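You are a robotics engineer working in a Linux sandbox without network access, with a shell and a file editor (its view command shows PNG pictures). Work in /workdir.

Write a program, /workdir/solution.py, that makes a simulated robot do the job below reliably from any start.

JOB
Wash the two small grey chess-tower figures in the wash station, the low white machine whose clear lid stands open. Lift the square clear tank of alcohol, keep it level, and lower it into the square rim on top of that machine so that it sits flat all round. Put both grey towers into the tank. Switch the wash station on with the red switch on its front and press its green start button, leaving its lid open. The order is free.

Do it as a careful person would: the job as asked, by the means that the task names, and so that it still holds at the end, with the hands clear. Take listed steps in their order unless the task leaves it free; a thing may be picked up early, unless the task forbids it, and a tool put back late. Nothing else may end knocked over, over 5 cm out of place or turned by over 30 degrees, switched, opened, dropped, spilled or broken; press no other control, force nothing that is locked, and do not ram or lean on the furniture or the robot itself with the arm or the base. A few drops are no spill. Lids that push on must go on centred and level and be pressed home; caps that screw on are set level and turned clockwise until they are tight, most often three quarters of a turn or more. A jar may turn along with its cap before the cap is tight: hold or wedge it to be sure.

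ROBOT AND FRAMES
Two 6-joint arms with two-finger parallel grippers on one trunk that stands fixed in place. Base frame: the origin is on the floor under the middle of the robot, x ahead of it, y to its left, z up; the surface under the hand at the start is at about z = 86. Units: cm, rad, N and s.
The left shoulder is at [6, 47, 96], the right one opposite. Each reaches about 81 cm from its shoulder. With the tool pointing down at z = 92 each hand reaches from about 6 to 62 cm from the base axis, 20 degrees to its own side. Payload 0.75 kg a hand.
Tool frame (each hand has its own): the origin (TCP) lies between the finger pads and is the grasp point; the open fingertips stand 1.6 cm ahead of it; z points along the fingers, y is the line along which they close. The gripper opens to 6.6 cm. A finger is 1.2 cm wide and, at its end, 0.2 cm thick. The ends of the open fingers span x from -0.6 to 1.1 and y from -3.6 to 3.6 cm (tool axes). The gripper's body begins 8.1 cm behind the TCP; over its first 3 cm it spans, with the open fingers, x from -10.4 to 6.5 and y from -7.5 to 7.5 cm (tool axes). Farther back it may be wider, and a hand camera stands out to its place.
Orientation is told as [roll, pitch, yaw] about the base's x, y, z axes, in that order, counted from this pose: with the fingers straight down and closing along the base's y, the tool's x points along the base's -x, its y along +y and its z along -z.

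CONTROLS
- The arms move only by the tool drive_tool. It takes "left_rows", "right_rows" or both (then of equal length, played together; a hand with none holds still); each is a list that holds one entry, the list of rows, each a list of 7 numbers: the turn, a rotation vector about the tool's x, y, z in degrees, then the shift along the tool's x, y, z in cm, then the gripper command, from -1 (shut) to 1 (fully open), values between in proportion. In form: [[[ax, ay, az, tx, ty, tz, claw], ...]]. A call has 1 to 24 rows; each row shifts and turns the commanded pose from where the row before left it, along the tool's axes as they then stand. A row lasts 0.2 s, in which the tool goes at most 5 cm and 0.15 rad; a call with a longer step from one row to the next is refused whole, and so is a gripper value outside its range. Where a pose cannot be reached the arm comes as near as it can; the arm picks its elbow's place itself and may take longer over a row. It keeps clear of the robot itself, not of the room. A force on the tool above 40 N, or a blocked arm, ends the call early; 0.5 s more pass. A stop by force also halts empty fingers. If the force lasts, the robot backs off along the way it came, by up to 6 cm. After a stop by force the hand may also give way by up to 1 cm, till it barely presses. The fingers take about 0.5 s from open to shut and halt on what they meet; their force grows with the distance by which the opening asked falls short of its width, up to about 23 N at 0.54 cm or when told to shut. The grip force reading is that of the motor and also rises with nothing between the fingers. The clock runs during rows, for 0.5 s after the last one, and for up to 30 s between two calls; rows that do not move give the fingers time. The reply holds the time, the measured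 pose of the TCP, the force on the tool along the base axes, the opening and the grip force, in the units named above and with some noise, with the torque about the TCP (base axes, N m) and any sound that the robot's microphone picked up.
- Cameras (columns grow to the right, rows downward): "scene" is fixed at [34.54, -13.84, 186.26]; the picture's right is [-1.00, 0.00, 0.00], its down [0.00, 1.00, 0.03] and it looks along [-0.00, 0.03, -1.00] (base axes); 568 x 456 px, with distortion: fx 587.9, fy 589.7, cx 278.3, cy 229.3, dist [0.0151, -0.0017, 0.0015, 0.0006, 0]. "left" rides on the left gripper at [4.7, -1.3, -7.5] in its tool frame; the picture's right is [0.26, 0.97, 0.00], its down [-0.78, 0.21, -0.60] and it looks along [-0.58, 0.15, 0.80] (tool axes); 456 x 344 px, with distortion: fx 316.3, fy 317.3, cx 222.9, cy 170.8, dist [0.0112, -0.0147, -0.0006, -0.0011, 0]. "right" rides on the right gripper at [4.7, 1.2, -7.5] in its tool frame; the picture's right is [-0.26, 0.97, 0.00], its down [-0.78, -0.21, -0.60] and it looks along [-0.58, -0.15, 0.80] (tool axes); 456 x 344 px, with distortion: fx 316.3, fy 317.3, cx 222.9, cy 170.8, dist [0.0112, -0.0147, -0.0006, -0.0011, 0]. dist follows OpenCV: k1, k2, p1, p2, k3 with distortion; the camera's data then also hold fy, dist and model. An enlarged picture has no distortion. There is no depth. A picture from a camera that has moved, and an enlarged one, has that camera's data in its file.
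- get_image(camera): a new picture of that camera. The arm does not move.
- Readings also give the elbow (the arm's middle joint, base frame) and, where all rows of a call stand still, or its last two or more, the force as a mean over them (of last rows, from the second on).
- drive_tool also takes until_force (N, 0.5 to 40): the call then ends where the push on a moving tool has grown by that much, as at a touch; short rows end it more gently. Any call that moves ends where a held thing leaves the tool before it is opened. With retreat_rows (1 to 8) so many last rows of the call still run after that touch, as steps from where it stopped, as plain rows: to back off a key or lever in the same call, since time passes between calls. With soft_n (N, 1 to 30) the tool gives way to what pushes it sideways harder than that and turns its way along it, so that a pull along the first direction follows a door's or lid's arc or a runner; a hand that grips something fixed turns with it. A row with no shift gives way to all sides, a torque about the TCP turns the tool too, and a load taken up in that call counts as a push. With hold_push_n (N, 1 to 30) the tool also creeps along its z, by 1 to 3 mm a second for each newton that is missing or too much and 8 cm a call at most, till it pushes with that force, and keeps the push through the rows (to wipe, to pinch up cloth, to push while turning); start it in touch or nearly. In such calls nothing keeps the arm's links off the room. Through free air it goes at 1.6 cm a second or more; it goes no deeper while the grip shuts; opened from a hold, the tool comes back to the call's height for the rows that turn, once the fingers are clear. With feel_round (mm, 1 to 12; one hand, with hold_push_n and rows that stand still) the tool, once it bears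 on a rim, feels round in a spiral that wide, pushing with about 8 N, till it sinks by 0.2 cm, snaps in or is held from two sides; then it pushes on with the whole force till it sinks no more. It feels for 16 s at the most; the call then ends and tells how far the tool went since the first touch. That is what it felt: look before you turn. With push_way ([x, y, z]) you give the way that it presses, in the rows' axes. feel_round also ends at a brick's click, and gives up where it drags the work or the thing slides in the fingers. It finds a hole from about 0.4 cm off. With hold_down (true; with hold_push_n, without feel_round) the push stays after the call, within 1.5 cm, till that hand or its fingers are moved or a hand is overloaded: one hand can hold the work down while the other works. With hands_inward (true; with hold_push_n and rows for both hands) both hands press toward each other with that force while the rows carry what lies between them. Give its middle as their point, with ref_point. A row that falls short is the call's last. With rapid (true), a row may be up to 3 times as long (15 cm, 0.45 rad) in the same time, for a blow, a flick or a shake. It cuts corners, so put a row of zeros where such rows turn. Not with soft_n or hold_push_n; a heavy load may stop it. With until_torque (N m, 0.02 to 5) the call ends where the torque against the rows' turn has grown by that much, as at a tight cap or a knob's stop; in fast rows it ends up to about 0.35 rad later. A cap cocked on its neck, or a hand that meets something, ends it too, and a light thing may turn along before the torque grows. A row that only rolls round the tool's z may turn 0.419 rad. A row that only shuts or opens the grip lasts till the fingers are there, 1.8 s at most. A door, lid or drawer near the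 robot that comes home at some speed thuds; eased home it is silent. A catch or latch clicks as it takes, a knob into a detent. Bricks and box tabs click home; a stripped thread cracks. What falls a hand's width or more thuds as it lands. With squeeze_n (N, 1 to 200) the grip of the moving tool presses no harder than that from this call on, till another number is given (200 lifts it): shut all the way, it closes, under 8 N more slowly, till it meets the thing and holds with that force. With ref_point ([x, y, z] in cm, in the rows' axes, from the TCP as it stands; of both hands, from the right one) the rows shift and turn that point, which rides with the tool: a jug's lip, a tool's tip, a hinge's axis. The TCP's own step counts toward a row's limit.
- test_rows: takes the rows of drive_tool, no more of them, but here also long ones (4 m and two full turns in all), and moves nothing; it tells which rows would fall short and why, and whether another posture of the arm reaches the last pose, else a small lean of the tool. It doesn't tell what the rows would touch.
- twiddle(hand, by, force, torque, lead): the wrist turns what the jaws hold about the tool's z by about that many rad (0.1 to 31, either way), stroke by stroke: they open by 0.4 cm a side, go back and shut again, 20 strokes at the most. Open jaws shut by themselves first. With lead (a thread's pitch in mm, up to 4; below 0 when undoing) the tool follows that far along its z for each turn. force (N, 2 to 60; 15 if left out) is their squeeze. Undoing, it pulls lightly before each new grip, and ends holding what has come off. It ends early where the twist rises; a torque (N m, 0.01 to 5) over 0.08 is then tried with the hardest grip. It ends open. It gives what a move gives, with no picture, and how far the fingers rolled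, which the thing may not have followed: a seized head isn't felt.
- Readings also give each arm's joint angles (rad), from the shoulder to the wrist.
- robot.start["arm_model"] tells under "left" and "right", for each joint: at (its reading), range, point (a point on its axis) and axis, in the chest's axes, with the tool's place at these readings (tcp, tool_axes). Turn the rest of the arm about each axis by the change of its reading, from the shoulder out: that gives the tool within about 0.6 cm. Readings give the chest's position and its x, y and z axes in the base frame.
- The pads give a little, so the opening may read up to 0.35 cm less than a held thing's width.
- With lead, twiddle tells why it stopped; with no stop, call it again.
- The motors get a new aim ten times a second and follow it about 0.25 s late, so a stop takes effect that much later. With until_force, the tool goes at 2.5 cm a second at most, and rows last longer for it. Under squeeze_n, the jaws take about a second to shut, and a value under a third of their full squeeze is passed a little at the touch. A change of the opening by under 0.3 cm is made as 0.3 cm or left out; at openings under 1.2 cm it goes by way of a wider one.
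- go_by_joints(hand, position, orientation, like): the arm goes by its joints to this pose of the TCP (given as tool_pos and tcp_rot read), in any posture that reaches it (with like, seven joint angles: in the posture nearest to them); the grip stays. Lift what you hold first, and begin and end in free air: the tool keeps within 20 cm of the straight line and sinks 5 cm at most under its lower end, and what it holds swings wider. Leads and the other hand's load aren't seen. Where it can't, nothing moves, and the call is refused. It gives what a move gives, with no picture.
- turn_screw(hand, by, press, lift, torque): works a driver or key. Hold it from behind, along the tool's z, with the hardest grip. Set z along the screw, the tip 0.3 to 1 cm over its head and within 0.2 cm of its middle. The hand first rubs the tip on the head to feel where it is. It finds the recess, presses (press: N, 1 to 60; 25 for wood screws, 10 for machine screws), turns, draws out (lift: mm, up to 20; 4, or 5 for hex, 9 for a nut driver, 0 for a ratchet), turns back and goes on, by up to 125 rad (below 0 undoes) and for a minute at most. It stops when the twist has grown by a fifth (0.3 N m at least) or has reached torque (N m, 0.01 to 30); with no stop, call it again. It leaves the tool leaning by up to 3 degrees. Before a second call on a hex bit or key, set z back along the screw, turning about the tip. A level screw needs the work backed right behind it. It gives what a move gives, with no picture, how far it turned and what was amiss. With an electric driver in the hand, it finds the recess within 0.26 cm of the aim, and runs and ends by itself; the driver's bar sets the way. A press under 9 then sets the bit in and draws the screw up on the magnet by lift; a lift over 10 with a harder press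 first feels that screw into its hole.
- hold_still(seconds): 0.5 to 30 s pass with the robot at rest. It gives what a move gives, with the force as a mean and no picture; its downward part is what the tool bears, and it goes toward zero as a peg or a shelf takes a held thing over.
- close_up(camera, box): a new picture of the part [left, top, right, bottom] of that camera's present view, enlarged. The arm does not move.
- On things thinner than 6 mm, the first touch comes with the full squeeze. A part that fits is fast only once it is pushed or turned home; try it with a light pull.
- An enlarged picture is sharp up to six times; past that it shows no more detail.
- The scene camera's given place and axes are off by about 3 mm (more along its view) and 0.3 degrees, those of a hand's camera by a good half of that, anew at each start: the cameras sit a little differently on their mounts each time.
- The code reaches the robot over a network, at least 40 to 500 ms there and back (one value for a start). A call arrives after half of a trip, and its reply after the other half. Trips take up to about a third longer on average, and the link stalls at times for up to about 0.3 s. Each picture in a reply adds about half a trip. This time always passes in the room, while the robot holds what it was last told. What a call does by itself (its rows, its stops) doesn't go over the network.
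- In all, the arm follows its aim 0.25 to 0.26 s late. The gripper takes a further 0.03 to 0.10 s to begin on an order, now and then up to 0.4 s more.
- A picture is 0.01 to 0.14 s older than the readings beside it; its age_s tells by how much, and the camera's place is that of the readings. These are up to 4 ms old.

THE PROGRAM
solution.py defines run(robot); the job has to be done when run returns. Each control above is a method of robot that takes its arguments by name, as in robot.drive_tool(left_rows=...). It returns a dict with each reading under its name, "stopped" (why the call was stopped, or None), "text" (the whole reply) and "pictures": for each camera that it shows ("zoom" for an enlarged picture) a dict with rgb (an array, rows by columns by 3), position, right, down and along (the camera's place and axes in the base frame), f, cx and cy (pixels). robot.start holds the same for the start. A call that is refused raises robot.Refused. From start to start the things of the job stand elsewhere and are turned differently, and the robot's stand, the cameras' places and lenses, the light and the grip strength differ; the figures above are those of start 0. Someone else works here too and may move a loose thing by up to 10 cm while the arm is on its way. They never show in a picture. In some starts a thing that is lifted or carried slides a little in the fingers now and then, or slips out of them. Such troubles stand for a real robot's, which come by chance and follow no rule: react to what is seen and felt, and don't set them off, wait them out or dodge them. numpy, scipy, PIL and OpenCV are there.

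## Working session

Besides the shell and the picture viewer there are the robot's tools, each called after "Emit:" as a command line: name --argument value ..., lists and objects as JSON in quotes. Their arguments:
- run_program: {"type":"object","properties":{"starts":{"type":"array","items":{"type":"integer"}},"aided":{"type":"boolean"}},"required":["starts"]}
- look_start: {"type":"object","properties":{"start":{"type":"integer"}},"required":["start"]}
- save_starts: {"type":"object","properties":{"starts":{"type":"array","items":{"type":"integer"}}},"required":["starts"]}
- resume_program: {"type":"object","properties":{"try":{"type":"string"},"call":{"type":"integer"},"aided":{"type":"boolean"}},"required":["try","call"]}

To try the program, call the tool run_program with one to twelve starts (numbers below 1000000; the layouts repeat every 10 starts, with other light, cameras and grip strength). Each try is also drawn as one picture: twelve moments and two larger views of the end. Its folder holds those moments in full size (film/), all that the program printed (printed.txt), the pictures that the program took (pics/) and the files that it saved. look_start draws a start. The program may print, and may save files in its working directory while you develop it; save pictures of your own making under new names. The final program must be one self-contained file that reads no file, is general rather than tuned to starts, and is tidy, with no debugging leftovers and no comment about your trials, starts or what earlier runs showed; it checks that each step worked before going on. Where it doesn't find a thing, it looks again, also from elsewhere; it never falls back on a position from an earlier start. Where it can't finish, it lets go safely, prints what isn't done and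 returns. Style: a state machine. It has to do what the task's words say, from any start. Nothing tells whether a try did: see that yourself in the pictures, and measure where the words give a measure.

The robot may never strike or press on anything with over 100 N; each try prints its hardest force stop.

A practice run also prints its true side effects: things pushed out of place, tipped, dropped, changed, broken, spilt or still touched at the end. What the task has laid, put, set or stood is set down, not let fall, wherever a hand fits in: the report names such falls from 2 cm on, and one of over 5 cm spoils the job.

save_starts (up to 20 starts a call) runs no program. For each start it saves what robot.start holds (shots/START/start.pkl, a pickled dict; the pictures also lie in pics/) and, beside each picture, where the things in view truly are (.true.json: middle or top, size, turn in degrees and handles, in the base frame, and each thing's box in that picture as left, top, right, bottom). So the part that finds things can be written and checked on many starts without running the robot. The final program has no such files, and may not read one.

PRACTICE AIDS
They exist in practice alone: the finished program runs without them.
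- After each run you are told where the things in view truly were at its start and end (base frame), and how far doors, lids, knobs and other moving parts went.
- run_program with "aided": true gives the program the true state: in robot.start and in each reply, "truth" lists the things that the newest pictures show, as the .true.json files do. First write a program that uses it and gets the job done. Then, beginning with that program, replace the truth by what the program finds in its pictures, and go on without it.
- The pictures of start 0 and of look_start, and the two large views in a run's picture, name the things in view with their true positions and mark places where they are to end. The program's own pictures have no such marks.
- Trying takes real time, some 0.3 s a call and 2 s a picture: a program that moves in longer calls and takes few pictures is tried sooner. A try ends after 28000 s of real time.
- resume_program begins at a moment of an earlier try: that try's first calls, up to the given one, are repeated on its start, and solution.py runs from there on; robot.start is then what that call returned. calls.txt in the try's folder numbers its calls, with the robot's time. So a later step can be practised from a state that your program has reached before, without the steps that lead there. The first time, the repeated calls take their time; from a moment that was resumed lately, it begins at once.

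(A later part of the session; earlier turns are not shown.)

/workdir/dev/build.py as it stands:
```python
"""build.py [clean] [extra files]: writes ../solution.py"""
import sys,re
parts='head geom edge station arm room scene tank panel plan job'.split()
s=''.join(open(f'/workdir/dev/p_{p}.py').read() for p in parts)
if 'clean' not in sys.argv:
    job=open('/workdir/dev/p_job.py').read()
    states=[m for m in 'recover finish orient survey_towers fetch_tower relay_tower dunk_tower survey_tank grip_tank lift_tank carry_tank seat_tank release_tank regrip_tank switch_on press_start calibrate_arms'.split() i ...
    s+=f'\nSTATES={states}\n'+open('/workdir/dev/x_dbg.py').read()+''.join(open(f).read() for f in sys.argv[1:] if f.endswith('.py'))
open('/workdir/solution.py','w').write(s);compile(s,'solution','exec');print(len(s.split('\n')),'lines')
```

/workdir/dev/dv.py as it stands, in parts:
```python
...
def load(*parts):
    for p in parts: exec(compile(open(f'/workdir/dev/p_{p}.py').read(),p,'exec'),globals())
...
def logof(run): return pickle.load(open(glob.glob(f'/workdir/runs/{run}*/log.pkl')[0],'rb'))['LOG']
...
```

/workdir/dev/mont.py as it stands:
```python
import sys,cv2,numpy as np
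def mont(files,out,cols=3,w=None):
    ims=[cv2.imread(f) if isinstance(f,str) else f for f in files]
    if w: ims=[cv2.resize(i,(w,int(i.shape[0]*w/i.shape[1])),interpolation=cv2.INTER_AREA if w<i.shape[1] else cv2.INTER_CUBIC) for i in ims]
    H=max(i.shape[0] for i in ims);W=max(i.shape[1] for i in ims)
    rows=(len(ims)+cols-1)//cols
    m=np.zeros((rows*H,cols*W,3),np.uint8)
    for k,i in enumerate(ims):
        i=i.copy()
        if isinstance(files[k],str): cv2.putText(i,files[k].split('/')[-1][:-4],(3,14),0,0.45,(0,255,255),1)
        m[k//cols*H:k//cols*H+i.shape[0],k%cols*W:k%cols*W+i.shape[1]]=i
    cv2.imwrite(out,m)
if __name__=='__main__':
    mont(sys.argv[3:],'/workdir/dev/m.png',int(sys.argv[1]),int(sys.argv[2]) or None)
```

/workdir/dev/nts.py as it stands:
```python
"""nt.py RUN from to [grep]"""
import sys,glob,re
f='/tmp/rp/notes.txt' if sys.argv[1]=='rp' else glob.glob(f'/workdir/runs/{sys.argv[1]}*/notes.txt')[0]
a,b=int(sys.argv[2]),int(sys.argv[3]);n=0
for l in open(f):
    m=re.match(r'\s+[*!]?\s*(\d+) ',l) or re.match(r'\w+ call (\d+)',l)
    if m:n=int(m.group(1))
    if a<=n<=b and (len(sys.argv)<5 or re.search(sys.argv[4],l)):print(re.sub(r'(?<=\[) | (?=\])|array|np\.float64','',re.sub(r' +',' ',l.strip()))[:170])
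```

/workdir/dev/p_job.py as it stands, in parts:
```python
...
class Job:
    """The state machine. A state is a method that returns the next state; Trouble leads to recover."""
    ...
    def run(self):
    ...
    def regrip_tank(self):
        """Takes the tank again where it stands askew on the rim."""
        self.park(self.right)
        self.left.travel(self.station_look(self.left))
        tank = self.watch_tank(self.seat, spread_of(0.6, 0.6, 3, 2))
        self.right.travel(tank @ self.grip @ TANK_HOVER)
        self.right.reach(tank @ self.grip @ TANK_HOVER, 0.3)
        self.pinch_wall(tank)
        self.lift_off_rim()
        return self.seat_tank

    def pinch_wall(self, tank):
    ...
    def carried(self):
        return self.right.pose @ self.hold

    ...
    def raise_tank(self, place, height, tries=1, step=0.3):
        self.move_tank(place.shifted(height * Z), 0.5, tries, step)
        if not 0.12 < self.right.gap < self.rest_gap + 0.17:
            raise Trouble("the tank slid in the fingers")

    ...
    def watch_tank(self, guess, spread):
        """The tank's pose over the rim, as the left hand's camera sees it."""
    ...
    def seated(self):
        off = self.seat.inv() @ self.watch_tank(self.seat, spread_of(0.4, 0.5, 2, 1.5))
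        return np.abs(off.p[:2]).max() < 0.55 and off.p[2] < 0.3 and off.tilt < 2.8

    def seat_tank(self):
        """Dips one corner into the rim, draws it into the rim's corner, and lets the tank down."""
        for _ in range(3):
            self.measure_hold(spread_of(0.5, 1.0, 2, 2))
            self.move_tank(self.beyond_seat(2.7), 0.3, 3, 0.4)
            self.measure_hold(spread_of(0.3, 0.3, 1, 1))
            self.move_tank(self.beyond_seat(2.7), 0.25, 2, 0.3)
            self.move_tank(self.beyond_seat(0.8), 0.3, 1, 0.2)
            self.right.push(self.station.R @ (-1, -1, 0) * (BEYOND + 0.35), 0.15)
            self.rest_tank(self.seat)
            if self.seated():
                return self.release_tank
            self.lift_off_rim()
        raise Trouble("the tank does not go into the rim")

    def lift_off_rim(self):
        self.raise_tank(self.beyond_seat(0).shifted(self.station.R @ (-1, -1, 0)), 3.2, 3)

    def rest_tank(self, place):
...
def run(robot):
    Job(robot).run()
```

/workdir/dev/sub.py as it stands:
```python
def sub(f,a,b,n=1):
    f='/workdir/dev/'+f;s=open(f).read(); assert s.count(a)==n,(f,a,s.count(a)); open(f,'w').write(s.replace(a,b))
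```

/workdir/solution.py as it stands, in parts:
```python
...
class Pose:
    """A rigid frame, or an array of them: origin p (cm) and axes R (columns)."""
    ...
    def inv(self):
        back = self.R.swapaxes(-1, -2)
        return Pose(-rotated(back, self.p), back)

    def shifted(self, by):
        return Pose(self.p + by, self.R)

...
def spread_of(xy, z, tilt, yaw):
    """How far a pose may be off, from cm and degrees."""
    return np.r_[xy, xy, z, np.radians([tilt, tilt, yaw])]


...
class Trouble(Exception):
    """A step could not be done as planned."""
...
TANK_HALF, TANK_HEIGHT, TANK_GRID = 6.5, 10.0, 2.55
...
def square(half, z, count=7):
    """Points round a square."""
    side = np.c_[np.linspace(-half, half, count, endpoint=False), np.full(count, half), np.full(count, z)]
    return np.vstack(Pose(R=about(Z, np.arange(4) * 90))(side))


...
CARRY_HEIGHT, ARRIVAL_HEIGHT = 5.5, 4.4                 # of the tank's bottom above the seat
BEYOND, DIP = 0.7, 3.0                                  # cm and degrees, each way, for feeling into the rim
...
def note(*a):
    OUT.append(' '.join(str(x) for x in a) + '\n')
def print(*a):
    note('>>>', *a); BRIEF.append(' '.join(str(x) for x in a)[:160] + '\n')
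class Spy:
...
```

```bash
cd /workdir/dev; python - <<'E'
from sub import sub
sub('p_job.py','''        off = self.seat.inv() @ self.watch_tank(self.seat, spread_of(0.4, 0.5, 2, 1.5))
        return np.abs(off.p[:2]).max() < 0.55 and off.p[2] < 0.3 and off.tilt < 2.8
''','''        """Tells whether all corners of the tank's bottom are down inside the rim."""
        off = self.seat.inv() @ self.watch_tank(self.seat, spread_of(0.4, 0.5, 2, 1.5))
        return np.abs(off.p[:2]).max() < 0.55 and off(square(TANK_HALF, 0, 1))[:, 2].max() < 0.75
''')
sub('p_job.py','(BEYOND + 0.35), 0.15)','(BEYOND + 0.3), 0.15)')
sub('p_job.py','''            if self.seated():
                return self.release_tank
            self.lift_off_rim()
        raise Trouble("the tank does not go into the rim")

    def lift_off_rim(self):
        self.raise_tank(self.beyond_seat(0).shifted(self.station.R @ (-1, -1, 0)), 3.2, 3)
''','''            if self.seated() or not self.lift_off_rim():
                return self.release_tank
        raise Trouble("the tank does not go into the rim")

    def lift_off_rim(self):
        """Straight up. Tells whether the tank came free."""
        self.raise_tank(Pose([*self.carried().p[:2], self.seat.p[2]], self.seat.R), ARRIVAL_HEIGHT, 3)
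        return self.carried().p[2] > self.seat.p[2] + 2.5
''')
sub('p_job.py','''        self.pinch_wall(tank)
        self.lift_off_rim()
        return self.seat_tank
''','''        self.pinch_wall(tank)
        return self.seat_tank if self.lift_off_rim() else self.release_tank
''')
E
cat > mkfault.py <<'E'
"""mkfault.py start=fault ...: builds solution.py with injected faults, keyed by the scene camera's place"""
import sys,glob,pickle,os
T={}
for a in sys.argv[1:]:
    s,f=a.split('=');p=glob.glob(f'/workdir/runs/*_start{s}/log.pkl')
    st=pickle.load(open(sorted(p)[-1],'rb'))['start'];T[round(float(st['pictures']['scene']['position'][0]),2)]=f.split('+')
open('/tmp/x_f.py','w').write(f'\nFAULT_TABLE={T}\n'+open('/workdir/dev/x_fault.py').read());os.system('python /workdir/dev/build.py /tmp/x_f.py')
E
cat > x_fault.py <<'E'
FAULTS = []
def main(robot):
    FAULTS.extend(FAULT_TABLE.get(round(float(robot.start['pictures']['scene']['position'][0]), 2), []))
    print('faults', FAULTS); Job(robot).run()
def fault(prefix):
    for f in FAULTS:
        if f.startswith(prefix): return f
_bs = Job.beyond_seat
def beyond_seat(s, h):
    p = _bs(s, h)
    return p.shifted((0.3, 1.3, 0)) if fault('off') else p
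Job.beyond_seat = beyond_seat
_seated = Job.seated
def seated(s):
    r = _seated(s); f = fault('off'); note('    seated', r)
    if f: FAULTS.remove(f); return r or f == 'offrelease'
    return r
Job.seated = seated
_get = Spy.__getattr__
def getattr_(s, name):
    call = _get(s, name)
    def g(**kw):
        for tag, key in (('dunk_tower', 'drop'), ('relay_tower', 'relaydrop'), ('lift_tank', 'slide')):
            f = fault(key)
            if f and s.tag == tag and name == 'drive_tool':
                FAULTS.remove(f); rows = list(kw.values())[0][0]; k = int(len(rows) * float(f[len(key):]))
                for r in rows[k:k + (1 if key == 'slide' else 2)]: r[6] = -0.72 if key == 'slide' else 0.2
                print('injected', f, k, len(rows))
        return call(**kw)
    return g
Spy.__getattr__ = getattr_
E
python mkfault.py 13=drop0.15+off 14=drop0.45+offrelease 20=relaydrop0.4+slide0.85 27=drop0.7
```

```text
1846 lines
```

Emit:
run_program --starts '[13,14,20,27]' --aided true

```text
start 13: the program ran to its end; ended at 450 s after 236 calls; force stops 3, the hardest at 40 N; side effects: none; picture: runs/020_start13/film.png
truly, at the start (base frame, cm): wash tank middle [42.0, -24.0, 91.0], turned 180.0 degrees; wash station tank seat top [46.0, -3.0, 92.0], turned -90.0 degrees; sticky tower figure middle [30.2, 4.6, 88.6], turned -42.0 degrees; washed tower figure middle [41.9, 11.9, 88.6], turned 66.0 degrees; wash station power switch middle [34.4, 5.4, 89.1], slid to 0.0 (shut 0.0, open 1.4); wash station start button middle [34.8, -10.9, 89.1], slid to -0.0 (shut 0.0, open 0.3); resin printer power switch middle [34.1, -37.1, 89.1], slid to 0.0 (shut 0.0, open 1.4); resin printer lid middle [45.9, -45.5, 108.3], turned to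 -0.0 degrees (shut 0.0, open 92.0); wash station middle [46.0, -3.0, 89.6], turned -90.0 degrees; uv chamber start button middle [34.1, 26.6, 89.1], slid to -0.0 (shut 0.0, open 0.3); uv chamber lid middle [44.9, 35.0, 101.7], turned to -0.0 degrees (shut 0.0, open 92.0); wash station lid middle [63.8, -3.0, 102.9], turned to 92.0 degrees (shut 0.0, open 92.0); uv chamber middle [45.0, 35.0, 96.0], turned -90.0 degrees; resin printer middle [46.0, -50.0, 101.0], turned -90.0 degrees
truly, at the end (base frame, cm): wash tank middle [43.1, 0.9, 98.2], turned -93.0 degrees; wash station tank seat top [46.0, -3.0, 92.0], turned -90.0 degrees; washed tower figure middle [43.4, -1.0, 98.4], turned 145.0 degrees; wash station power switch middle [34.4, 3.9, 89.1], slid to 1.4 (shut 0.0, open 1.4); wash station start button middle [34.9, -11.0, 89.1], slid to -0.0 (shut 0.0, open 0.3); resin printer power switch middle [34.1, -37.1, 89.1], slid to 0.0 (shut 0.0, open 1.4); uv chamber lid middle [44.9, 35.0, 101.7], turned to -0.0 degrees (shut 0.0, open 92.0); resin printer lid middle [45.9, -45.5, 108.3], turned to -0.0 degrees (shut 0.0, open 92.0); uv chamber start button middle [34.1, 26.6, 89.1], slid to -0.0 (shut 0.0, open 0.3); uv chamber middle [45.0, 35.0, 96.0], turned -90.0 degrees; resin printer middle [46.0, -50.0, 101.0], turned -90.0 degrees
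truly, parts that move: wash station power switch slides from 0 (shut) to 14 (open) mm: 0 at the start, 0 to 14 on the way, 14 at the end; wash station start button slides from 0 (shut) to 3 (open) mm: -0 at the start, -0 to 2.9 on the way, -0 at the end; resin printer power switch slides from 0 (shut) to 14 (open) mm: 0 at the start, 0 to 0 on the way, 0 at the end; resin printer lid turns from 0 (shut) to 92 (open) degrees: -0 at the start, -0 to -0 on the way, -0 at the end; uv chamber start button slides from 0 (shut) to 3 (open) mm: -0 at the start, -0 to -0 on the way, -0 at the end; uv chamber lid turns from 0 (shut) to 92 (open) degrees: -0 at the start, -0 to -0 on the way, -0 at the end; wash station lid turns from 0 (shut) to 92 (open) degrees: 92 at the start, 92 to 92 on the way, 92 at the end; resin printer print button slides from 0 (shut) to 3 (open) mm: -0 at the start, -0 to -0 on the way, -0 at the end
faults ['drop0.15', 'off']
injected drop0.15 2 18
dunk_tower: the tower left the fingers early
! 137 seat_tank stopped in row 9 (right hand): the force on the tool passed its limit at 40 N (the readings are from after the stop); the commanded pose is now the measur
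release_tank: the tank is not seen over the rim
! 157 regrip_tank stopped in row 11 (right hand): the arm was blocked; the commanded pose is now the measured one ['stopped in row 11 (right hand): the arm was blocked; t
release_tank: the tank sits on the rim's edge
! 175 regrip_tank stopped in row 4 (right hand): the force on the tool passed its limit at 40 N (the readings are from after the stop); the commanded pose is now the meas
release_tank: the tank is not seen over the rim
! 192 regrip_tank stopped in row 2 (right hand): the force on the tool passed its limit at 40 N (the readings are from after the stop); the commanded pose is now the meas
regrip_tank: the fingers do not get round the tank's wall
regrip_tank: the tank is not seen over the rim
t 450.1 calls 236 pics 75 cpu 83

start 14: the program ran to its end; ended at 396 s after 193 calls; force stops 1, the hardest at 40 N; side effects: none; picture: runs/020_start14/film.png
truly, at the start (base frame, cm): wash tank middle [47.0, -29.0, 91.0], turned 180.0 degrees; wash station tank seat top [51.0, -8.0, 92.0], turned -90.0 degrees; sticky tower figure middle [31.9, -3.3, 88.6], turned -113.0 degrees; washed tower figure middle [51.8, 8.5, 88.6], turned 52.0 degrees; wash station power switch middle [39.4, 0.4, 89.1], slid to 0.0 (shut 0.0, open 1.4); wash station start button middle [39.8, -15.9, 89.1], slid to -0.0 (shut 0.0, open 0.3); uv chamber power switch middle [38.7, 38.9, 89.1], slid to 0.0 (shut 0.0, open 1.4); uv chamber lid middle [49.9, 30.0, 101.7], turned to -0.0 degrees (shut 0.0, open 92.0); resin printer power switch middle [39.1, -42.1, 89.1], slid to 0.0 (shut 0.0, open 1.4); resin printer lid middle [50.9, -50.5, 108.3], turned to -0.0 degrees (shut 0.0, open 92.0); uv chamber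 middle [50.0, 30.0, 96.0], turned -90.0 degrees; wash station middle [51.0, -8.0, 89.6], turned -90.0 degrees; uv chamber start button middle [39.1, 21.6, 89.1], slid to -0.0 (shut 0.0, open 0.3); model car body middle [36.0, 75.0, 88.0], turned -90.0 degrees; resin printer middle [51.0, -55.0, 101.0], turned -90.0 degrees; model car body middle [47.0, 75.0, 88.0], turned -90.0 degrees
truly, at the end (base frame, cm): wash tank middle [50.8, -8.2, 97.0], turned -90.0 degrees; sticky tower figure middle [37.3, -8.5, 87.5], turned -158.0 degrees; washed tower figure middle [50.5, -6.5, 97.2], turned 17.0 degrees; wash station power switch middle [39.4, -1.0, 89.1], slid to 1.4 (shut 0.0, open 1.4); wash station start button middle [39.8, -15.9, 89.1], slid to -0.0 (shut 0.0, open 0.3); uv chamber power switch middle [38.7, 38.9, 89.1], slid to 0.0 (shut 0.0, open 1.4); resin printer power switch middle [39.1, -42.1, 89.1], slid to 0.0 (shut 0.0, open 1.4); uv chamber lid middle [49.9, 30.0, 101.7], turned to -0.0 degrees (shut 0.0, open 92.0); uv chamber start button middle [39.1, 21.6, 89.1], slid to -0.0 (shut 0.0, open 0.3); resin printer lid middle [50.9, -50.5, 108.3], turned to -0.0 degrees (shut 0.0, open 92.0); uv chamber middle [50.0, 30.0, 96.0], turned -90.0 degrees; resin printer middle [51.0, -55.0, 101.0], turned -90.0 degrees; resin printer print button middle [39.6, -67.4, 89.1], slid to -0.0 (shut 0.0, open 0.3)
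truly, parts that move: wash station power switch slides from 0 (shut) to 14 (open) mm: 0 at the start, 0 to 14 on the way, 14 at the end; wash station start button slides from 0 (shut) to 3 (open) mm: -0 at the start, -0 to 3 on the way, -0 at the end; uv chamber power switch slides from 0 (shut) to 14 (open) mm: 0 at the start, 0 to 0 on the way, 0 at the end; uv chamber lid turns from 0 (shut) to 92 (open) degrees: -0 at the start, -0 to -0 on the way, -0 at the end; resin printer power switch slides from 0 (shut) to 14 (open) mm: 0 at the start, 0 to 0 on the way, 0 at the end; resin printer lid turns from 0 (shut) to 92 (open) degrees: -0 at the start, -0 to -0 on the way, -0 at the end; uv chamber start button slides from 0 (shut) to 3 (open) mm: -0 at the start, -0 to -0 on the way, -0 at the end; wash station lid turns from 0 (shut) to 92 (open) degrees: 92 at the start, 92 to 92 on the way, 92 at the end
faults ['drop0.45', 'offrelease']
injected drop0.45 6 14
dunk_tower: the tower left the fingers early
fetch_tower: no way to take the tower
fetch_tower: no way to take the tower
fetch_tower: no way to take the tower
fetch_tower: no way to take the tower
fetch_tower: no way to take the tower
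release_tank: the tank sits on the rim's edge
! 144 seat_tank stopped in row 5 (right hand): the force on the tool passed its limit at 40 N (the readings are from after the stop); the commanded pose is now the measur
Not done: the towers are not both in the tank.
t 395.6 calls 193 pics 83 cpu 127

start 20: the program ran to its end; ended at 387 s after 208 calls; force stops 1, the hardest at 40 N; side effects: none; picture: runs/020_start20/film.png
truly, at the start (base frame, cm): wash tank middle [47.0, -29.0, 91.0], turned -180.0 degrees; wash station tank seat top [51.0, -8.0, 92.0], turned -90.0 degrees; sticky tower figure middle [32.7, 16.0, 88.6], turned 27.0 degrees; washed tower figure middle [37.3, 6.9, 88.6], turned -24.0 degrees; wash station power switch middle [39.4, 0.4, 89.1], slid to 0.0 (shut 0.0, open 1.4); wash station start button middle [39.8, -15.9, 89.1], slid to -0.0 (shut 0.0, open 0.3); uv chamber power switch middle [38.6, 38.9, 89.1], slid to 0.0 (shut 0.0, open 1.4); uv chamber lid middle [49.8, 30.0, 101.7], turned to -0.0 degrees (shut 0.0, open 92.0); resin printer power switch middle [39.1, -42.1, 89.1], slid to 0.0 (shut 0.0, open 1.4); uv chamber middle [50.0, 30.0, 96.0], turned -90.0 degrees; wash station middle [51.0, -8.0, 89.6], turned -90.0 degrees; resin printer lid middle [50.9, -50.5, 108.3], turned to -0.0 degrees (shut 0.0, open 92.0); uv chamber start button middle [39.1, 21.6, 89.1], slid to -0.0 (shut 0.0, open 0.3); model car body middle [36.0, 75.0, 88.0], turned -90.0 degrees; model car body middle [47.0, 75.0, 88.0], turned -90.0 degrees; wash station lid middle [68.8, -8.0, 102.9], turned to 92.0 degrees (shut 0.0, open 92.0)
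truly, at the end (base frame, cm): wash tank middle [50.8, -8.2, 97.0], turned -90.0 degrees; washed tower figure middle [52.8, -11.2, 96.1], turned 13.0 degrees; wash station power switch middle [39.4, -1.0, 89.1], slid to 1.4 (shut 0.0, open 1.4); wash station start button middle [39.8, -15.9, 89.1], slid to -0.0 (shut 0.0, open 0.3); resin printer power switch middle [39.1, -42.1, 89.1], slid to 0.0 (shut 0.0, open 1.4); uv chamber lid middle [49.8, 30.0, 101.7], turned to -0.0 degrees (shut 0.0, open 92.0); uv chamber start button middle [39.1, 21.6, 89.1], slid to -0.0 (shut 0.0, open 0.3); resin printer lid middle [50.9, -50.5, 108.3], turned to -0.0 degrees (shut 0.0, open 92.0); uv chamber middle [50.0, 30.0, 96.0], turned -90.0 degrees; resin printer middle [51.0, -55.0, 101.0], turned -90.0 degrees
truly, parts that move: wash station power switch slides from 0 (shut) to 14 (open) mm: 0 at the start, 0 to 14 on the way, 14 at the end; wash station start button slides from 0 (shut) to 3 (open) mm: -0 at the start, -0 to 3 on the way, -0 at the end; uv chamber power switch slides from 0 (shut) to 14 (open) mm: 0 at the start, 0 to 0 on the way, 0 at the end; uv chamber lid turns from 0 (shut) to 92 (open) degrees: -0 at the start, -0 to -0 on the way, -0 at the end; resin printer power switch slides from 0 (shut) to 14 (open) mm: 0 at the start, 0 to 0 on the way, 0 at the end; resin printer lid turns from 0 (shut) to 92 (open) degrees: -0 at the start, -0 to -0 on the way, -0 at the end; uv chamber start button slides from 0 (shut) to 3 (open) mm: -0 at the start, -0 to -0 on the way, -0 at the end; wash station lid turns from 0 (shut) to 92 (open) degrees: 92 at the start, 92 to 92 on the way, 92 at the end
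faults ['relaydrop0.4', 'slide0.85']
fetch_tower: the tower is not where it was
injected relaydrop0.4 5 14
! 37 relay_tower None ['heard: thud']
injected slide0.85 11 14
lift_tank: the tank slid in the fingers
! 169 seat_tank stopped in row 13 (right hand): the force on the tool passed its limit at 40 N (the readings are from after the stop); the commanded pose is now the measu
The job is done.
t 386.5 calls 208 pics 69 cpu 91

start 27: the program ran to its end; ended at 327 s after 172 calls; force stops 0; side effects: none; picture: runs/020_start27/film.png
truly, at the start (base frame, cm): wash tank middle [47.0, -29.0, 91.0], turned 180.0 degrees; wash station tank seat top [51.0, -8.0, 92.0], turned -90.0 degrees; sticky tower figure middle [32.0, -4.5, 88.6], turned -164.0 degrees; washed tower figure middle [36.0, 14.8, 88.6], turned 7.0 degrees; wash station power switch middle [39.4, 0.4, 89.1], slid to 0.0 (shut 0.0, open 1.4); wash station start button middle [39.8, -15.9, 89.1], slid to -0.0 (shut 0.0, open 0.3); uv chamber power switch middle [38.7, 38.9, 89.1], slid to 0.0 (shut 0.0, open 1.4); uv chamber lid middle [49.9, 30.0, 101.7], turned to -0.0 degrees (shut 0.0, open 92.0); wash station middle [51.0, -8.0, 89.6], turned -90.0 degrees; resin printer power switch middle [39.1, -42.1, 89.1], slid to 0.0 (shut 0.0, open 1.4); uv chamber middle [50.0, 30.0, 96.0], turned -90.0 degrees; uv chamber start button middle [39.1, 21.6, 89.1], slid to -0.0 (shut 0.0, open 0.3); resin printer lid middle [50.9, -50.5, 108.3], turned to -0.0 degrees (shut 0.0, open 92.0); model car body middle [36.0, 75.0, 88.0], turned -90.0 degrees; wash station lid middle [68.8, -8.0, 102.9], turned to 92.0 degrees (shut 0.0, open 92.0); model car body middle [47.0, 75.0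, 88.0], turned -90.0 degrees
truly, at the end (base frame, cm): wash tank middle [50.8, -8.2, 97.0], turned -90.0 degrees; wash station tank seat top [51.0, -8.0, 92.0], turned -90.0 degrees; sticky tower figure middle [50.3, -20.6, 87.5], turned -93.0 degrees; washed tower figure middle [51.4, -6.4, 97.2], turned -112.0 degrees; wash station power switch middle [39.4, -1.0, 89.1], slid to 1.4 (shut 0.0, open 1.4); wash station start button middle [39.8, -15.9, 89.1], slid to -0.0 (shut 0.0, open 0.3); resin printer power switch middle [39.1, -42.1, 89.1], slid to 0.0 (shut 0.0, open 1.4); uv chamber lid middle [49.9, 30.0, 101.7], turned to -0.0 degrees (shut 0.0, open 92.0); uv chamber start button middle [39.1, 21.6, 89.1], slid to -0.0 (shut 0.0, open 0.3); resin printer lid middle [50.9, -50.5, 108.3], turned to -0.0 degrees (shut 0.0, open 92.0); uv chamber middle [50.0, 30.0, 96.0], turned -90.0 degrees; resin printer middle [51.0, -55.0, 101.0], turned -90.0 degrees; resin printer print button middle [39.6, -67.4, 89.1], slid to -0.0 (shut 0.0, open 0.3)
truly, parts that move: wash station power switch slides from 0 (shut) to 14 (open) mm: 0 at the start, 0 to 14 on the way, 14 at the end; wash station start button slides from 0 (shut) to 3 (open) mm: -0 at the start, -0 to 3 on the way, -0 at the end; uv chamber power switch slides from 0 (shut) to 14 (open) mm: 0 at the start, 0 to 0 on the way, 0 at the end; uv chamber lid turns from 0 (shut) to 92 (open) degrees: -0 at the start, -0 to -0 on the way, -0 at the end; resin printer power switch slides from 0 (shut) to 14 (open) mm: 0 at the start, 0 to 0 on the way, 0 at the end; uv chamber start button slides from 0 (shut) to 3 (open) mm: -0 at the start, -0 to -0 on the way, -0 at the end; resin printer lid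 turns from 0 (shut) to 92 (open) degrees: -0 at the start, -0 to -0 on the way, -0 at the end; wash station lid turns from 0 (shut) to 92 (open) degrees: 92 at the start, 92 to 92 on the way, 92 at the end
faults ['drop0.7']
injected drop0.7 9 14
! 25 dunk_tower None ['heard: thud']
dunk_tower: the tower left the fingers early
survey_towers: the tank or a tower is not in sight
The job is done.
t 327.1 calls 172 pics 71 cpu 104
```

```bash
cd /workdir/dev
python nts.py 020_start13 124 200 | grep -v "tower figure\|refit_station\|wash station [a-z]" | cut -c1-175
```

```text
seat_tank call 124 t 260.0
* 125 wash tank ([46.0, -3.3, 101.2], 5, -91.0, None)
125 fit_tank_over_rim 0.84/118 at [45.58 -3.03 96.32] moved [0.22 -0.06 -0.2] [3.8 2.6 -0.4]
tank over seat [0.14 0.15 4.32] [5.5 -0.2 -0.6] middle [0.12 -0.33 9.29]
127 r reach True at [39.07 -1.19 100.81] miss [0.18 0.1 0.15] lag [-0.4 -0.4 -2.7] F [-14.6, -18.8, -14.6] gap 0.37 slack 9 clear 0.7
* 128 wash tank ([46.5, -1.3, 99.4], 5, -90.0, None)
128 fit_tank_over_rim 0.89/98 at [46.17 -1.21 94.49] moved [-0.07 0.04 -0.04] [0.3 1.1 -0.7]
tank over seat [0.74 1.97 2.49] [3.3 -1.8 -0.4] middle [0.58 1.69 7.48]
129 r reach True at [39.07 -1.19 100.81] miss [0.14 0. 0.13] lag [-0.4 -0.4 -2.7] F [-14.6, -18.8, -14.6] gap 0.37 slack 9 clear 0.7
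130 r reach True at [39.3 -1.03 99.63] miss [-0.09 -0.16 -0.58] lag [-0.3 -0.2 -2.1] F [3.0, 4.8, 2.8] gap 0.37 slack 9 clear -0.5
131 r push True at [38.68 -1.85 99.49] lag [0. -0. -2.2] F [16.8, 20.6, -3.2] gap 0.37 slack 11 clear -0.4
132 r push True at [38.75 -2.04 99.66] lag [0.1 -0.3 1.] F [-13.6, -15.3, 5.7] gap 0.31 slack 8 clear -0.4
* 133 wash tank ([45.9, -2.1, 98.2], 5, -89.0, None)
133 fit_tank_over_rim 1.00/71 at [45.54 -1.99 93.24] moved [0.1 1.2 1.24] [3.4 -2.2 1.]
tank over seat [0.1 1.2 1.24] [3.4 -2.2 1.] middle [-0.09 0.9 6.23]
seated False
! 137 seat_tank 283.6 stopped in row 9 (right hand): the force on the tool passed its limit at 40 N (the readings are from after the stop); the commanded pose is now the 
138 r reach False at [37.16 -0.5 100.67] miss [0.9 -0.94 2.34] lag [-0. 0. -0.] F [-1.8, -1.4, -1.9] gap 0.37 slack 7 clear 0.4
release_tank call 138 t 284.8
139 r set_fingers at [37.16 -0.49 100.67] lag [-0. 0. -0.] F [-1.3, -0.2, -0.5] gap 2.77 slack 7 clear 0.4
140 r push True at [36.69 -4.19 107.04] lag [0.1 -0. -0.7] F [-0.7, -0.1, -8.3] gap 2.77 slack 7 clear 6.7
141 r travel at [20.07 -36.16 112.07] lag [0.1 -0.2 0.1] F [6.1, 6.4, 7.0] gap 6.58 slack 22 clear 6.3
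* 142 wash tank ([44.1, -0.3, 98.2], 0, -90.0, None)
>>> release_tank: the tank is not seen over the rim
recover call 143 t 292.9
144 l travel at [19.64 36.31 112.24] lag [-0.3 0.3 0.3] F [5.9, -6.4, 8.0] gap 6.6 slack 22 clear 6.2
survey_tank call 144 t 296.1
regrip_tank call 144 t 296.1
145 l travel at [25.62 16.24 106.79] lag [-0.3 0.3 0.] F [-6.7, 10.5, -5.6] gap 6.6 slack 19 clear 6.3
147 fit_tank_over_rim 0.86/116 at [43.65 -0.58 93.35] moved [-1.79 2.6 1.35] [-0.7 -2.1 2.3]
tank over seat [-1.79 2.61 1.35] [-0.7 -2.1 2.3] middle [-1.98 2.66 6.35]
149 r travel at [36.97 -5.04 106.43] lag [0. -0.4 -0.1] F [-11.6, -13.6, -6.9] gap 6.58 slack 7 clear 2.8
150 r reach True at [36.98 -4.56 106.61] miss [-0. -0.13 -0.02] lag [0. -0.2 -0.1] F [-13.9, -13.5, -8.1] gap 6.58 slack 7 clear 3.0
154 r reach True at [37.06 -0.89 99.4] miss [0.01 0.11 0.21] lag [0.1 0. -0.6] F [15.8, 17.4, 2.1] gap 2.77 slack 8 clear 0.1
155 r set_fingers at [36.93 -0.94 99.37] lag [0. -0. -0.7] F [4.7, 5.9, 0.9] gap 0.29 slack 8 clear 0.0
! 157 regrip_tank 318.6 stopped in row 11 (right hand): the arm was blocked; the commanded pose is now the measured one ['stopped in row 11 (right hand): the arm was bloc
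158 r reach False at [36.38 -0.2 99.72] miss [0.02 -0.19 2.94] lag [-0. -0. -0.1] F [1.4, 1.5, -2.0] gap 0.35 slack 8 clear 0.0
release_tank call 158 t 319.8
159 r set_fingers at [36.46 -0.12 99.72] lag [0. 0.1 -0.1] F [6.8, 8.5, 2.7] gap 2.75 slack 8 clear 0.1
160 r push True at [35.66 -3.86 106.49] lag [0. -0. -0.5] F [-1.3, 0.3, -8.8] gap 2.75 slack 8 clear 6.6
161 r travel at [19.97 -36.2 112.02] lag [-0. -0.2 0.] F [5.1, 5.6, 7.3] gap 6.56 slack 22 clear 6.3
* 162 wash tank ([43.6, 0.1, 98.2], 0, -93.0, None)
162 fit_tank_over_rim 0.63/87 at [44.45 -2.14 92.35] moved [-0.99 1.05 0.35] [-1.3 -0.4 -2.7]
tank over seat [-0.99 1.05 0.35] [-1.3 -0.4 -2.7] middle [-1.02 1.16 5.35]
seated False
>>> release_tank: the tank sits on the rim's edge
recover call 163 t 327.8
164 l travel at [19.45 36.39 112.33] lag [-0.5 0.4 0.4] F [4.6, -5.9, 7.0] gap 6.6 slack 22 clear 6.2
survey_tank call 164 t 331.8
regrip_tank call 164 t 331.8
165 l travel at [25.45 16.49 106.9] lag [-0.5 0.6 0.1] F [-6.2, 9.9, -5.4] gap 6.6 slack 19 clear 6.3
167 fit_tank_over_rim 0.81/131 at [43.02 -0.23 93.27] moved [-2.42 2.96 1.27] [0.5 0.6 -0.4]
tank over seat [-2.41 2.96 1.27] [0.5 0.6 -0.4] middle [-2.37 2.92 6.27]
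169 r travel at [36.8 -4.64 106.82] lag [0. -0.4 0.1] F [-10.8, -13.4, -6.5] gap 6.56 slack 7 clear 3.0
170 r reach True at [36.83 -4.19 106.76] miss [-0.05 -0.11 -0.03] lag [0.1 -0.3 0.1] F [-12.3, -13.6, -6.5] gap 6.56 slack 7 clear 3.0
171 r reach True at [36.71 -0.19 99.81] miss [0.03 -0.06 0.02] lag [0. -0.2 0.1] F [-5.1, -8.1, 0.6] gap 2.75 slack 7 clear -0.1
172 r set_fingers at [36.65 -0.06 99.8] lag [-0.1 -0.1 0.1] F [-5.4, -7.4, 2.5] gap 0.29 slack 7 clear 0.1
! 175 regrip_tank 352.1 stopped in row 4 (right hand): the force on the tool passed its limit at 40 N (the readings are from after the stop); the commanded pose is now th
176 r reach False at [35.79 0.69 100.32] miss [0.04 -0.33 2.55] lag [-0. -0. -0.] F [-5.2, -6.8, -6.7] gap 0.37 slack 7 clear 0.4
release_tank call 176 t 353.2
177 r set_fingers at [35.82 0.76 100.36] lag [0. 0.1 0.] F [2.1, 4.3, 1.6] gap 2.77 slack 7 clear 0.5
178 r push True at [35.12 -3.02 106.97] lag [0.1 -0. -0.4] F [-0.1, -0.4, -8.9] gap 2.77 slack 7 clear 6.6
179 r travel at [20.26 -36.34 112.04] lag [0.2 -0.4 0.] F [5.5, 5.0, 6.7] gap 6.58 slack 22 clear 6.3
* 180 wash tank ([43.0, 0.8, 98.2], 0, -92.0, None)
>>> release_tank: the tank is not seen over the rim
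recover call 181 t 361.4
182 l travel at [19.28 36.67 112.34] lag [-0.7 0.6 0.4] F [6.2, -5.2, 5.4] gap 6.6 slack 22 clear 6.2
survey_tank call 182 t 364.7
regrip_tank call 182 t 364.7
183 l travel at [25.44 16.69 107.31] lag [-0.5 0.8 0.6] F [-5.3, 10.0, -5.6] gap 6.6 slack 19 clear 6.3
184 fit_tank_over_rim 0.67/118 at [43.82 -1.88 92.48] moved [-1.62 1.3 0.48] [-4.8 -2.5 -2.5]
tank over seat [-1.61 1.31 0.48] [-4.8 -2.5 -2.5] middle [-1.83 1.73 5.46]
186 r travel at [36.83 -4.66 106.17] lag [0.1 -0.2 0.3] F [-10.9, -13.6, -6.4] gap 6.58 slack 7 clear 2.6
188 r reach True at [36.57 -4.45 105.6] miss [0.18 -0.03 0.3] lag [0.1 0. 0.3] F [3.2, 1.9, 5.1] gap 6.58 slack 7 clear 2.0
! 192 regrip_tank 380.6 stopped in row 2 (right hand): the force on the tool passed its limit at 40 N (the readings are from after the stop); the commanded pose is now th
193 r reach False at [36.98 -0.6 100.27] miss [0.23 -0.48 -1.61] lag [0. 0. 0.] F [-5.2, -6.2, -2.7] gap 2.77 slack 7 clear 0.1
>>> regrip_tank: the fingers do not get round the tank's wall
recover call 193 t 381.8
194 l travel at [19.31 36.74 112.71] lag [-0.6 0.7 0.8] F [6.1, -5.9, 7.4] gap 6.6 slack 22 clear 6.2
195 r push True at [36.61 -3.32 105.01] lag [0.1 0. -0.6] F [-1.2, -1.0, -8.0] gap 2.77 slack 7 clear 1.3
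196 r travel at [19.78 -36.06 112.34] lag [-0.2 -0.1 0.4] F [4.8, 5.5, 6.8] gap 6.58 slack 22 clear 6.3
survey_tank call 196 t 389.8
regrip_tank call 196 t 389.8
197 l travel at [25.27 16.8 107.45] lag [-0.6 0.9 0.7] F [-5.7, 10.0, -6.4] gap 6.6 slack 19 clear 6.3
* 198 wash tank ([43.1, 0.9, 98.2], 0, -93.0, None)
>>> regrip_tank: the tank is not seen over the rim
recover call 199 t 392.1
200 l travel at [19.24 36.8 112.75] lag [-0.7 0.8 0.8] F [6.3, -6.5, 7.4] gap 6.6 slack 22 clear 6.2
survey_tank call 200 t 395.3
regrip_tank call 200 t 395.3
```

```bash
cd /workdir/dev; python nts.py 020_start14 33 42 "tower|pick|spots" | cut -c1-170 | head -14; echo; python nts.py 020_start14 135 160 "seated|tank over|reach|push|!" | cut -c1-150; echo; grep "sticky tower\|washed tower" ../runs/020_start20/notes.txt | tail -22 | cut -c1-90 | sed -n '1,6p;19,22p'
```

```text
spots [([51.8, 8.7]), ([58.25, -30.31]), ([36.28, -6.78]), ([37.28, -10.28])]
34 fit_tower 0.90/70 at [51.63 8.67 86.] moved [-0.17 -0.03 0.] [0. 0. 0.]
35 fit_tower 0.37/35 at [57.07 -29.44 86.] moved [-1.18 0.87 -0.] [0. -0. 0.]
36 fit_tower 0.25/56 at [36.53 -7.03 86.] moved [0.25 -0.25 -0.] [-0. 0. -0.]
36 fit_tower 0.69/54 at [38.37 -10.06 87.65] moved [2.09 -0.88 0.] [-0. -0. 31.2]
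36 fit_tower 0.74/54 at [38.38 -10.06 87.65] moved [0.4 -1.58 0.] [-0. 0. -13.7]
36 fit_tower 0.72/54 at [38.37 -10.06 87.65] moved [-0.31 -3.28 0.] [-0. -0. -58.7]
36 fit_tower 0.57/58 at [36.04 -5.57 87.65] moved [-0.24 -1.19 0.] [-0. -0. 23.8]
37 fit_tower 0.25/32 at [38.48 -9.76 86.] moved [1.2 0.52 0.] [0. -0. -0.]
37 fit_tower 0.56/25 at [37.17 -9.22 87.65] moved [2.3 1.07 0.] [-0. -0. -10.]
37 fit_tower 0.74/54 at [38.39 -10.05 87.65] moved [1.12 2.63 -0.] [-0. 0. 31.5]
37 fit_tower 0.76/54 at [38.4 -10.05 87.65] moved [-0.57 1.93 -0.] [-0. -0. -13.4]
37 fit_tower 0.70/54 at [38.39 -10.06 87.65] moved [-1.29 0.22 -0.] [-0. -0. -58.5]
37 fit_tower 0.57/58 at [36.05 -5.58 87.65] moved [-1.23 2.3 -0.] [-0. 0. 23.5]

135 r reach True at [46.89 -14.29 105.07] miss [-0.04 -0.1 0.24] lag [0. 0.3 -1.1] F [13.7, 14.9, 2.7] gap 6.6 slack 9 clear 2.6
137 r reach True at [50.99 -13.62 98.51] miss [-0.12 -0.04 -0.08] lag [-0. 0.2 -0.3] F [-4.0, -1.9, 4.0] gap 2.8 slack 10 clear 0.6
141 r reach True at [51.22 -13.42 102.63] miss [0.06 -0.31 0.32] lag [0.1 0.1 -3.3] F [5.0, 2.0, -14.7] gap 0.4 slack 8 clear 2.8
tank over seat [-0.08 0.71 1.22] [-0.9 -1. 2.1] middle [-0.17 0.78 6.22]
! 144 seat_tank 320.1 stopped in row 5 (right hand): the force on the tool passed its limit at 40 N (the readings are from after the stop); the comman
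145 r reach False at [51.34 -13.67 102.3] miss [0.07 -0.36 1.43] lag [-0. 0. 0.] F [-6.6, -6.7, -5.0] gap 0.38 slack 9 clear -0.5
tank over seat [0.12 0.76 1.1] [0.9 -1.8 2.4] middle [-0.04 0.68 6.1]
149 r reach False at [51.4 -14.15 102.32] miss [0.07 0.07 1.32] lag [-0.2 0.3 -2.7] F [7.6, 8.8, -13.3] gap 0.42 slack 9 clear -0.3
150 r reach True at [51.68 -14.26 102.05] miss [-0.21 0.18 -0.31] lag [-0. 0.1 -2.4] F [18.3, 16.2, -4.4] gap 0.47 slack 10 clear -0.3
151 r push True at [50.71 -14.91 101.9] lag [-0. 0.4 -2.6] F [22.3, 21.5, -6.9] gap 0.4 slack 11 clear -0.2
152 r push True at [50.54 -14.44 101.61] lag [-0.2 0.9 0.4] F [-8.2, -5.5, -2.6] gap 0.3 slack 8 clear -0.7
tank over seat [-0.29 -0.02 0.28] [1.7 -2.2 0.7] middle [-0.48 -0.18 5.28]
seated True
156 r push True at [46.85 -15.37 107.33] lag [0.2 0.1 -0.8] F [1.4, 0.6, -7.1] gap 2.8 slack 7 clear 6.5
tank over seat [-0.28 -0.01 -0.05] [0.8 0. 1.] middle [-0.28 -0.08 4.95]
seated True

     * 0 sticky tower figure ([32.7, 16.0, 88.6], 0, 0, None)
     * 0 washed tower figure ([37.3, 6.9, 88.6], 0, 0, None)
     * 23 washed tower figure ([45.0, 10.6, 88.6], 0, 0, None)
     * 41 sticky tower figure ([36.6, 5.6, 87.5], 93, 0, None)
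     * 61 sticky tower figure ([33.6, 4.0, 87.5], 93, 0, None)
     * 84 washed tower figure ([33.7, -8.1, 88.6], 0, 0, None)
```

```bash
cd /workdir/dev; cat > h6.py <<'E'
"""h6.py RUN from to: per call tool, tank and towers"""
from dv import *
L=logof(sys.argv[1]);a,b=map(int,sys.argv[2:4])
for e in L:
    if a<=e['n']<=b and e['call'] in('drive_tool','hold_still'):
        l=e['last'];T={t['name']:t for t in e['r'].get('truth',[])};rows=e['kw'].get('right_rows') or e['kw'].get('left_rows') or [[]]
        print(e['n'],e['tag'][:8],'t',l['t'],'rows',len(rows[0]),l['right_tool_pos'],'F',l['right_contact_force'],'gap',l['right_finger_gap'],*[f"{k[:6]} {T[k]['centre']} {T[k].get('tilt')}" for k in(sys.argv[4:] or ['wash tank']) if k in T])
E
python h6.py 020_start14 128 150; python h6.py 020_start20 90 135 "sticky tower figure" "washed tower figure" | cut -d' ' -f1,2,16- | awk '!s[$3 $4 $5 $6 $7 $8 $9 $10 $11 $12]++' | tail -14
```

```text
129 recover t 294.4 rows 11 [20.0, -36.51, 111.51] F [5.3, 4.5, 4.4] gap 6.6 wash t [51.0, -7.5, 97.6] 6
130 regrip_t t 297.4 rows 11 [19.97, -36.53, 111.48] F [5.5, 3.7, 4.0] gap 6.6 wash t [51.0, -7.5, 97.6] 6
133 regrip_t t 302.9 rows 18 [46.99, -14.78, 104.38] F [-10.7, -11.7, -4.6] gap 6.6 wash t [51.0, -7.5, 97.6] 6
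134 regrip_t t 303.9 rows 1 [47.12, -14.81, 104.43] F [0.4, 0.9, -7.0] gap 6.6 wash t [51.0, -7.5, 97.6] 6
135 regrip_t t 304.9 rows 1 [47.11, -14.82, 104.58] F [13.7, 14.9, 2.7] gap 6.6 wash t [51.0, -7.5, 97.6] 6
136 regrip_t t 307.3 rows 8 [50.96, -14.32, 98.64] F [-7.5, -6.0, 0.7] gap 2.8 wash t [51.0, -7.5, 97.6] 6
137 regrip_t t 308.2 rows 1 [51.17, -14.19, 98.0] F [-4.0, -1.9, 4.0] gap 2.8 wash t [51.0, -7.5, 97.6] 6
138 regrip_t t 309.8 rows 3 [51.22, -14.18, 97.98] F [-6.8, -3.1, 3.2] gap 0.3 wash t [51.0, -7.5, 97.6] 6
139 regrip_t t 313.7 rows 15 [51.49, -14.59, 100.99] F [-3.8, -3.9, -14.0] gap 0.3 wash t [51.0, -7.7, 97.8] 4
140 regrip_t t 315.4 rows 5 [51.52, -14.43, 101.21] F [4.8, 1.3, -13.2] gap 0.33 wash t [51.0, -7.6, 97.9] 3
141 regrip_t t 317.1 rows 5 [51.42, -13.96, 102.1] F [5.0, 2.0, -14.7] gap 0.4 wash t [50.9, -7.2, 98.3] 1
144 seat_tan t 320.1 rows 5 [51.55, -14.21, 101.76] F [-8.0, -7.4, -4.5] gap 0.38 wash t [51.0, -7.4, 98.2] 2
145 seat_tan t 321.3 rows 0 [51.54, -14.21, 101.76] F [-6.6, -6.7, -5.0] gap 0.38 wash t [51.0, -7.4, 98.2] 2
148 seat_tan t 324.1 rows 5 [51.5, -14.29, 101.68] F [16.6, 16.1, -1.6] gap 0.4 wash t [51.0, -7.4, 98.2] 2
149 seat_tan t 325.9 rows 5 [51.59, -14.69, 101.78] F [7.6, 8.8, -13.3] gap 0.42 wash t [51.3, -7.8, 98.2] 2
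150 seat_tan t 327.2 rows 3 [51.87, -14.81, 101.5] F [18.3, 16.2, -4.4] gap 0.47 wash t [51.8, -8.0, 97.8] 4
98 dunk_tow sticky [49.1, -28.8, 100.8] 78 washed [33.7, -8.1, 88.6] 0
100 dunk_tow sticky [48.8, -28.8, 91.6] 79 washed [33.7, -8.1, 88.6] 0
101 dunk_tow sticky [49.0, -29.0, 90.8] 78 washed [33.7, -8.1, 88.6] 0
102 dunk_tow sticky [48.7, -29.0, 90.1] 93 washed [33.7, -8.1, 88.6] 0
111 fetch_to washed [33.7, -8.1, 88.6] 0
112 fetch_to washed [33.8, -8.1, 88.7] 2
113 fetch_to washed [33.8, -8.1, 94.0] 2
114 dunk_tow washed [44.5, -28.9, 101.6] 2
116 dunk_tow washed [44.9, -28.6, 92.6] 32
117 dunk_tow washed [45.0, -28.8, 92.2] 39
118 dunk_tow washed [45.4, -29.1, 92.2] 40
119 dunk_tow washed [45.2, -29.3, 90.1] 94
134 lift_tan washed [44.5, -29.4, 90.2] 95
135 lift_tan washed [44.7, -28.3, 91.5] 95
```

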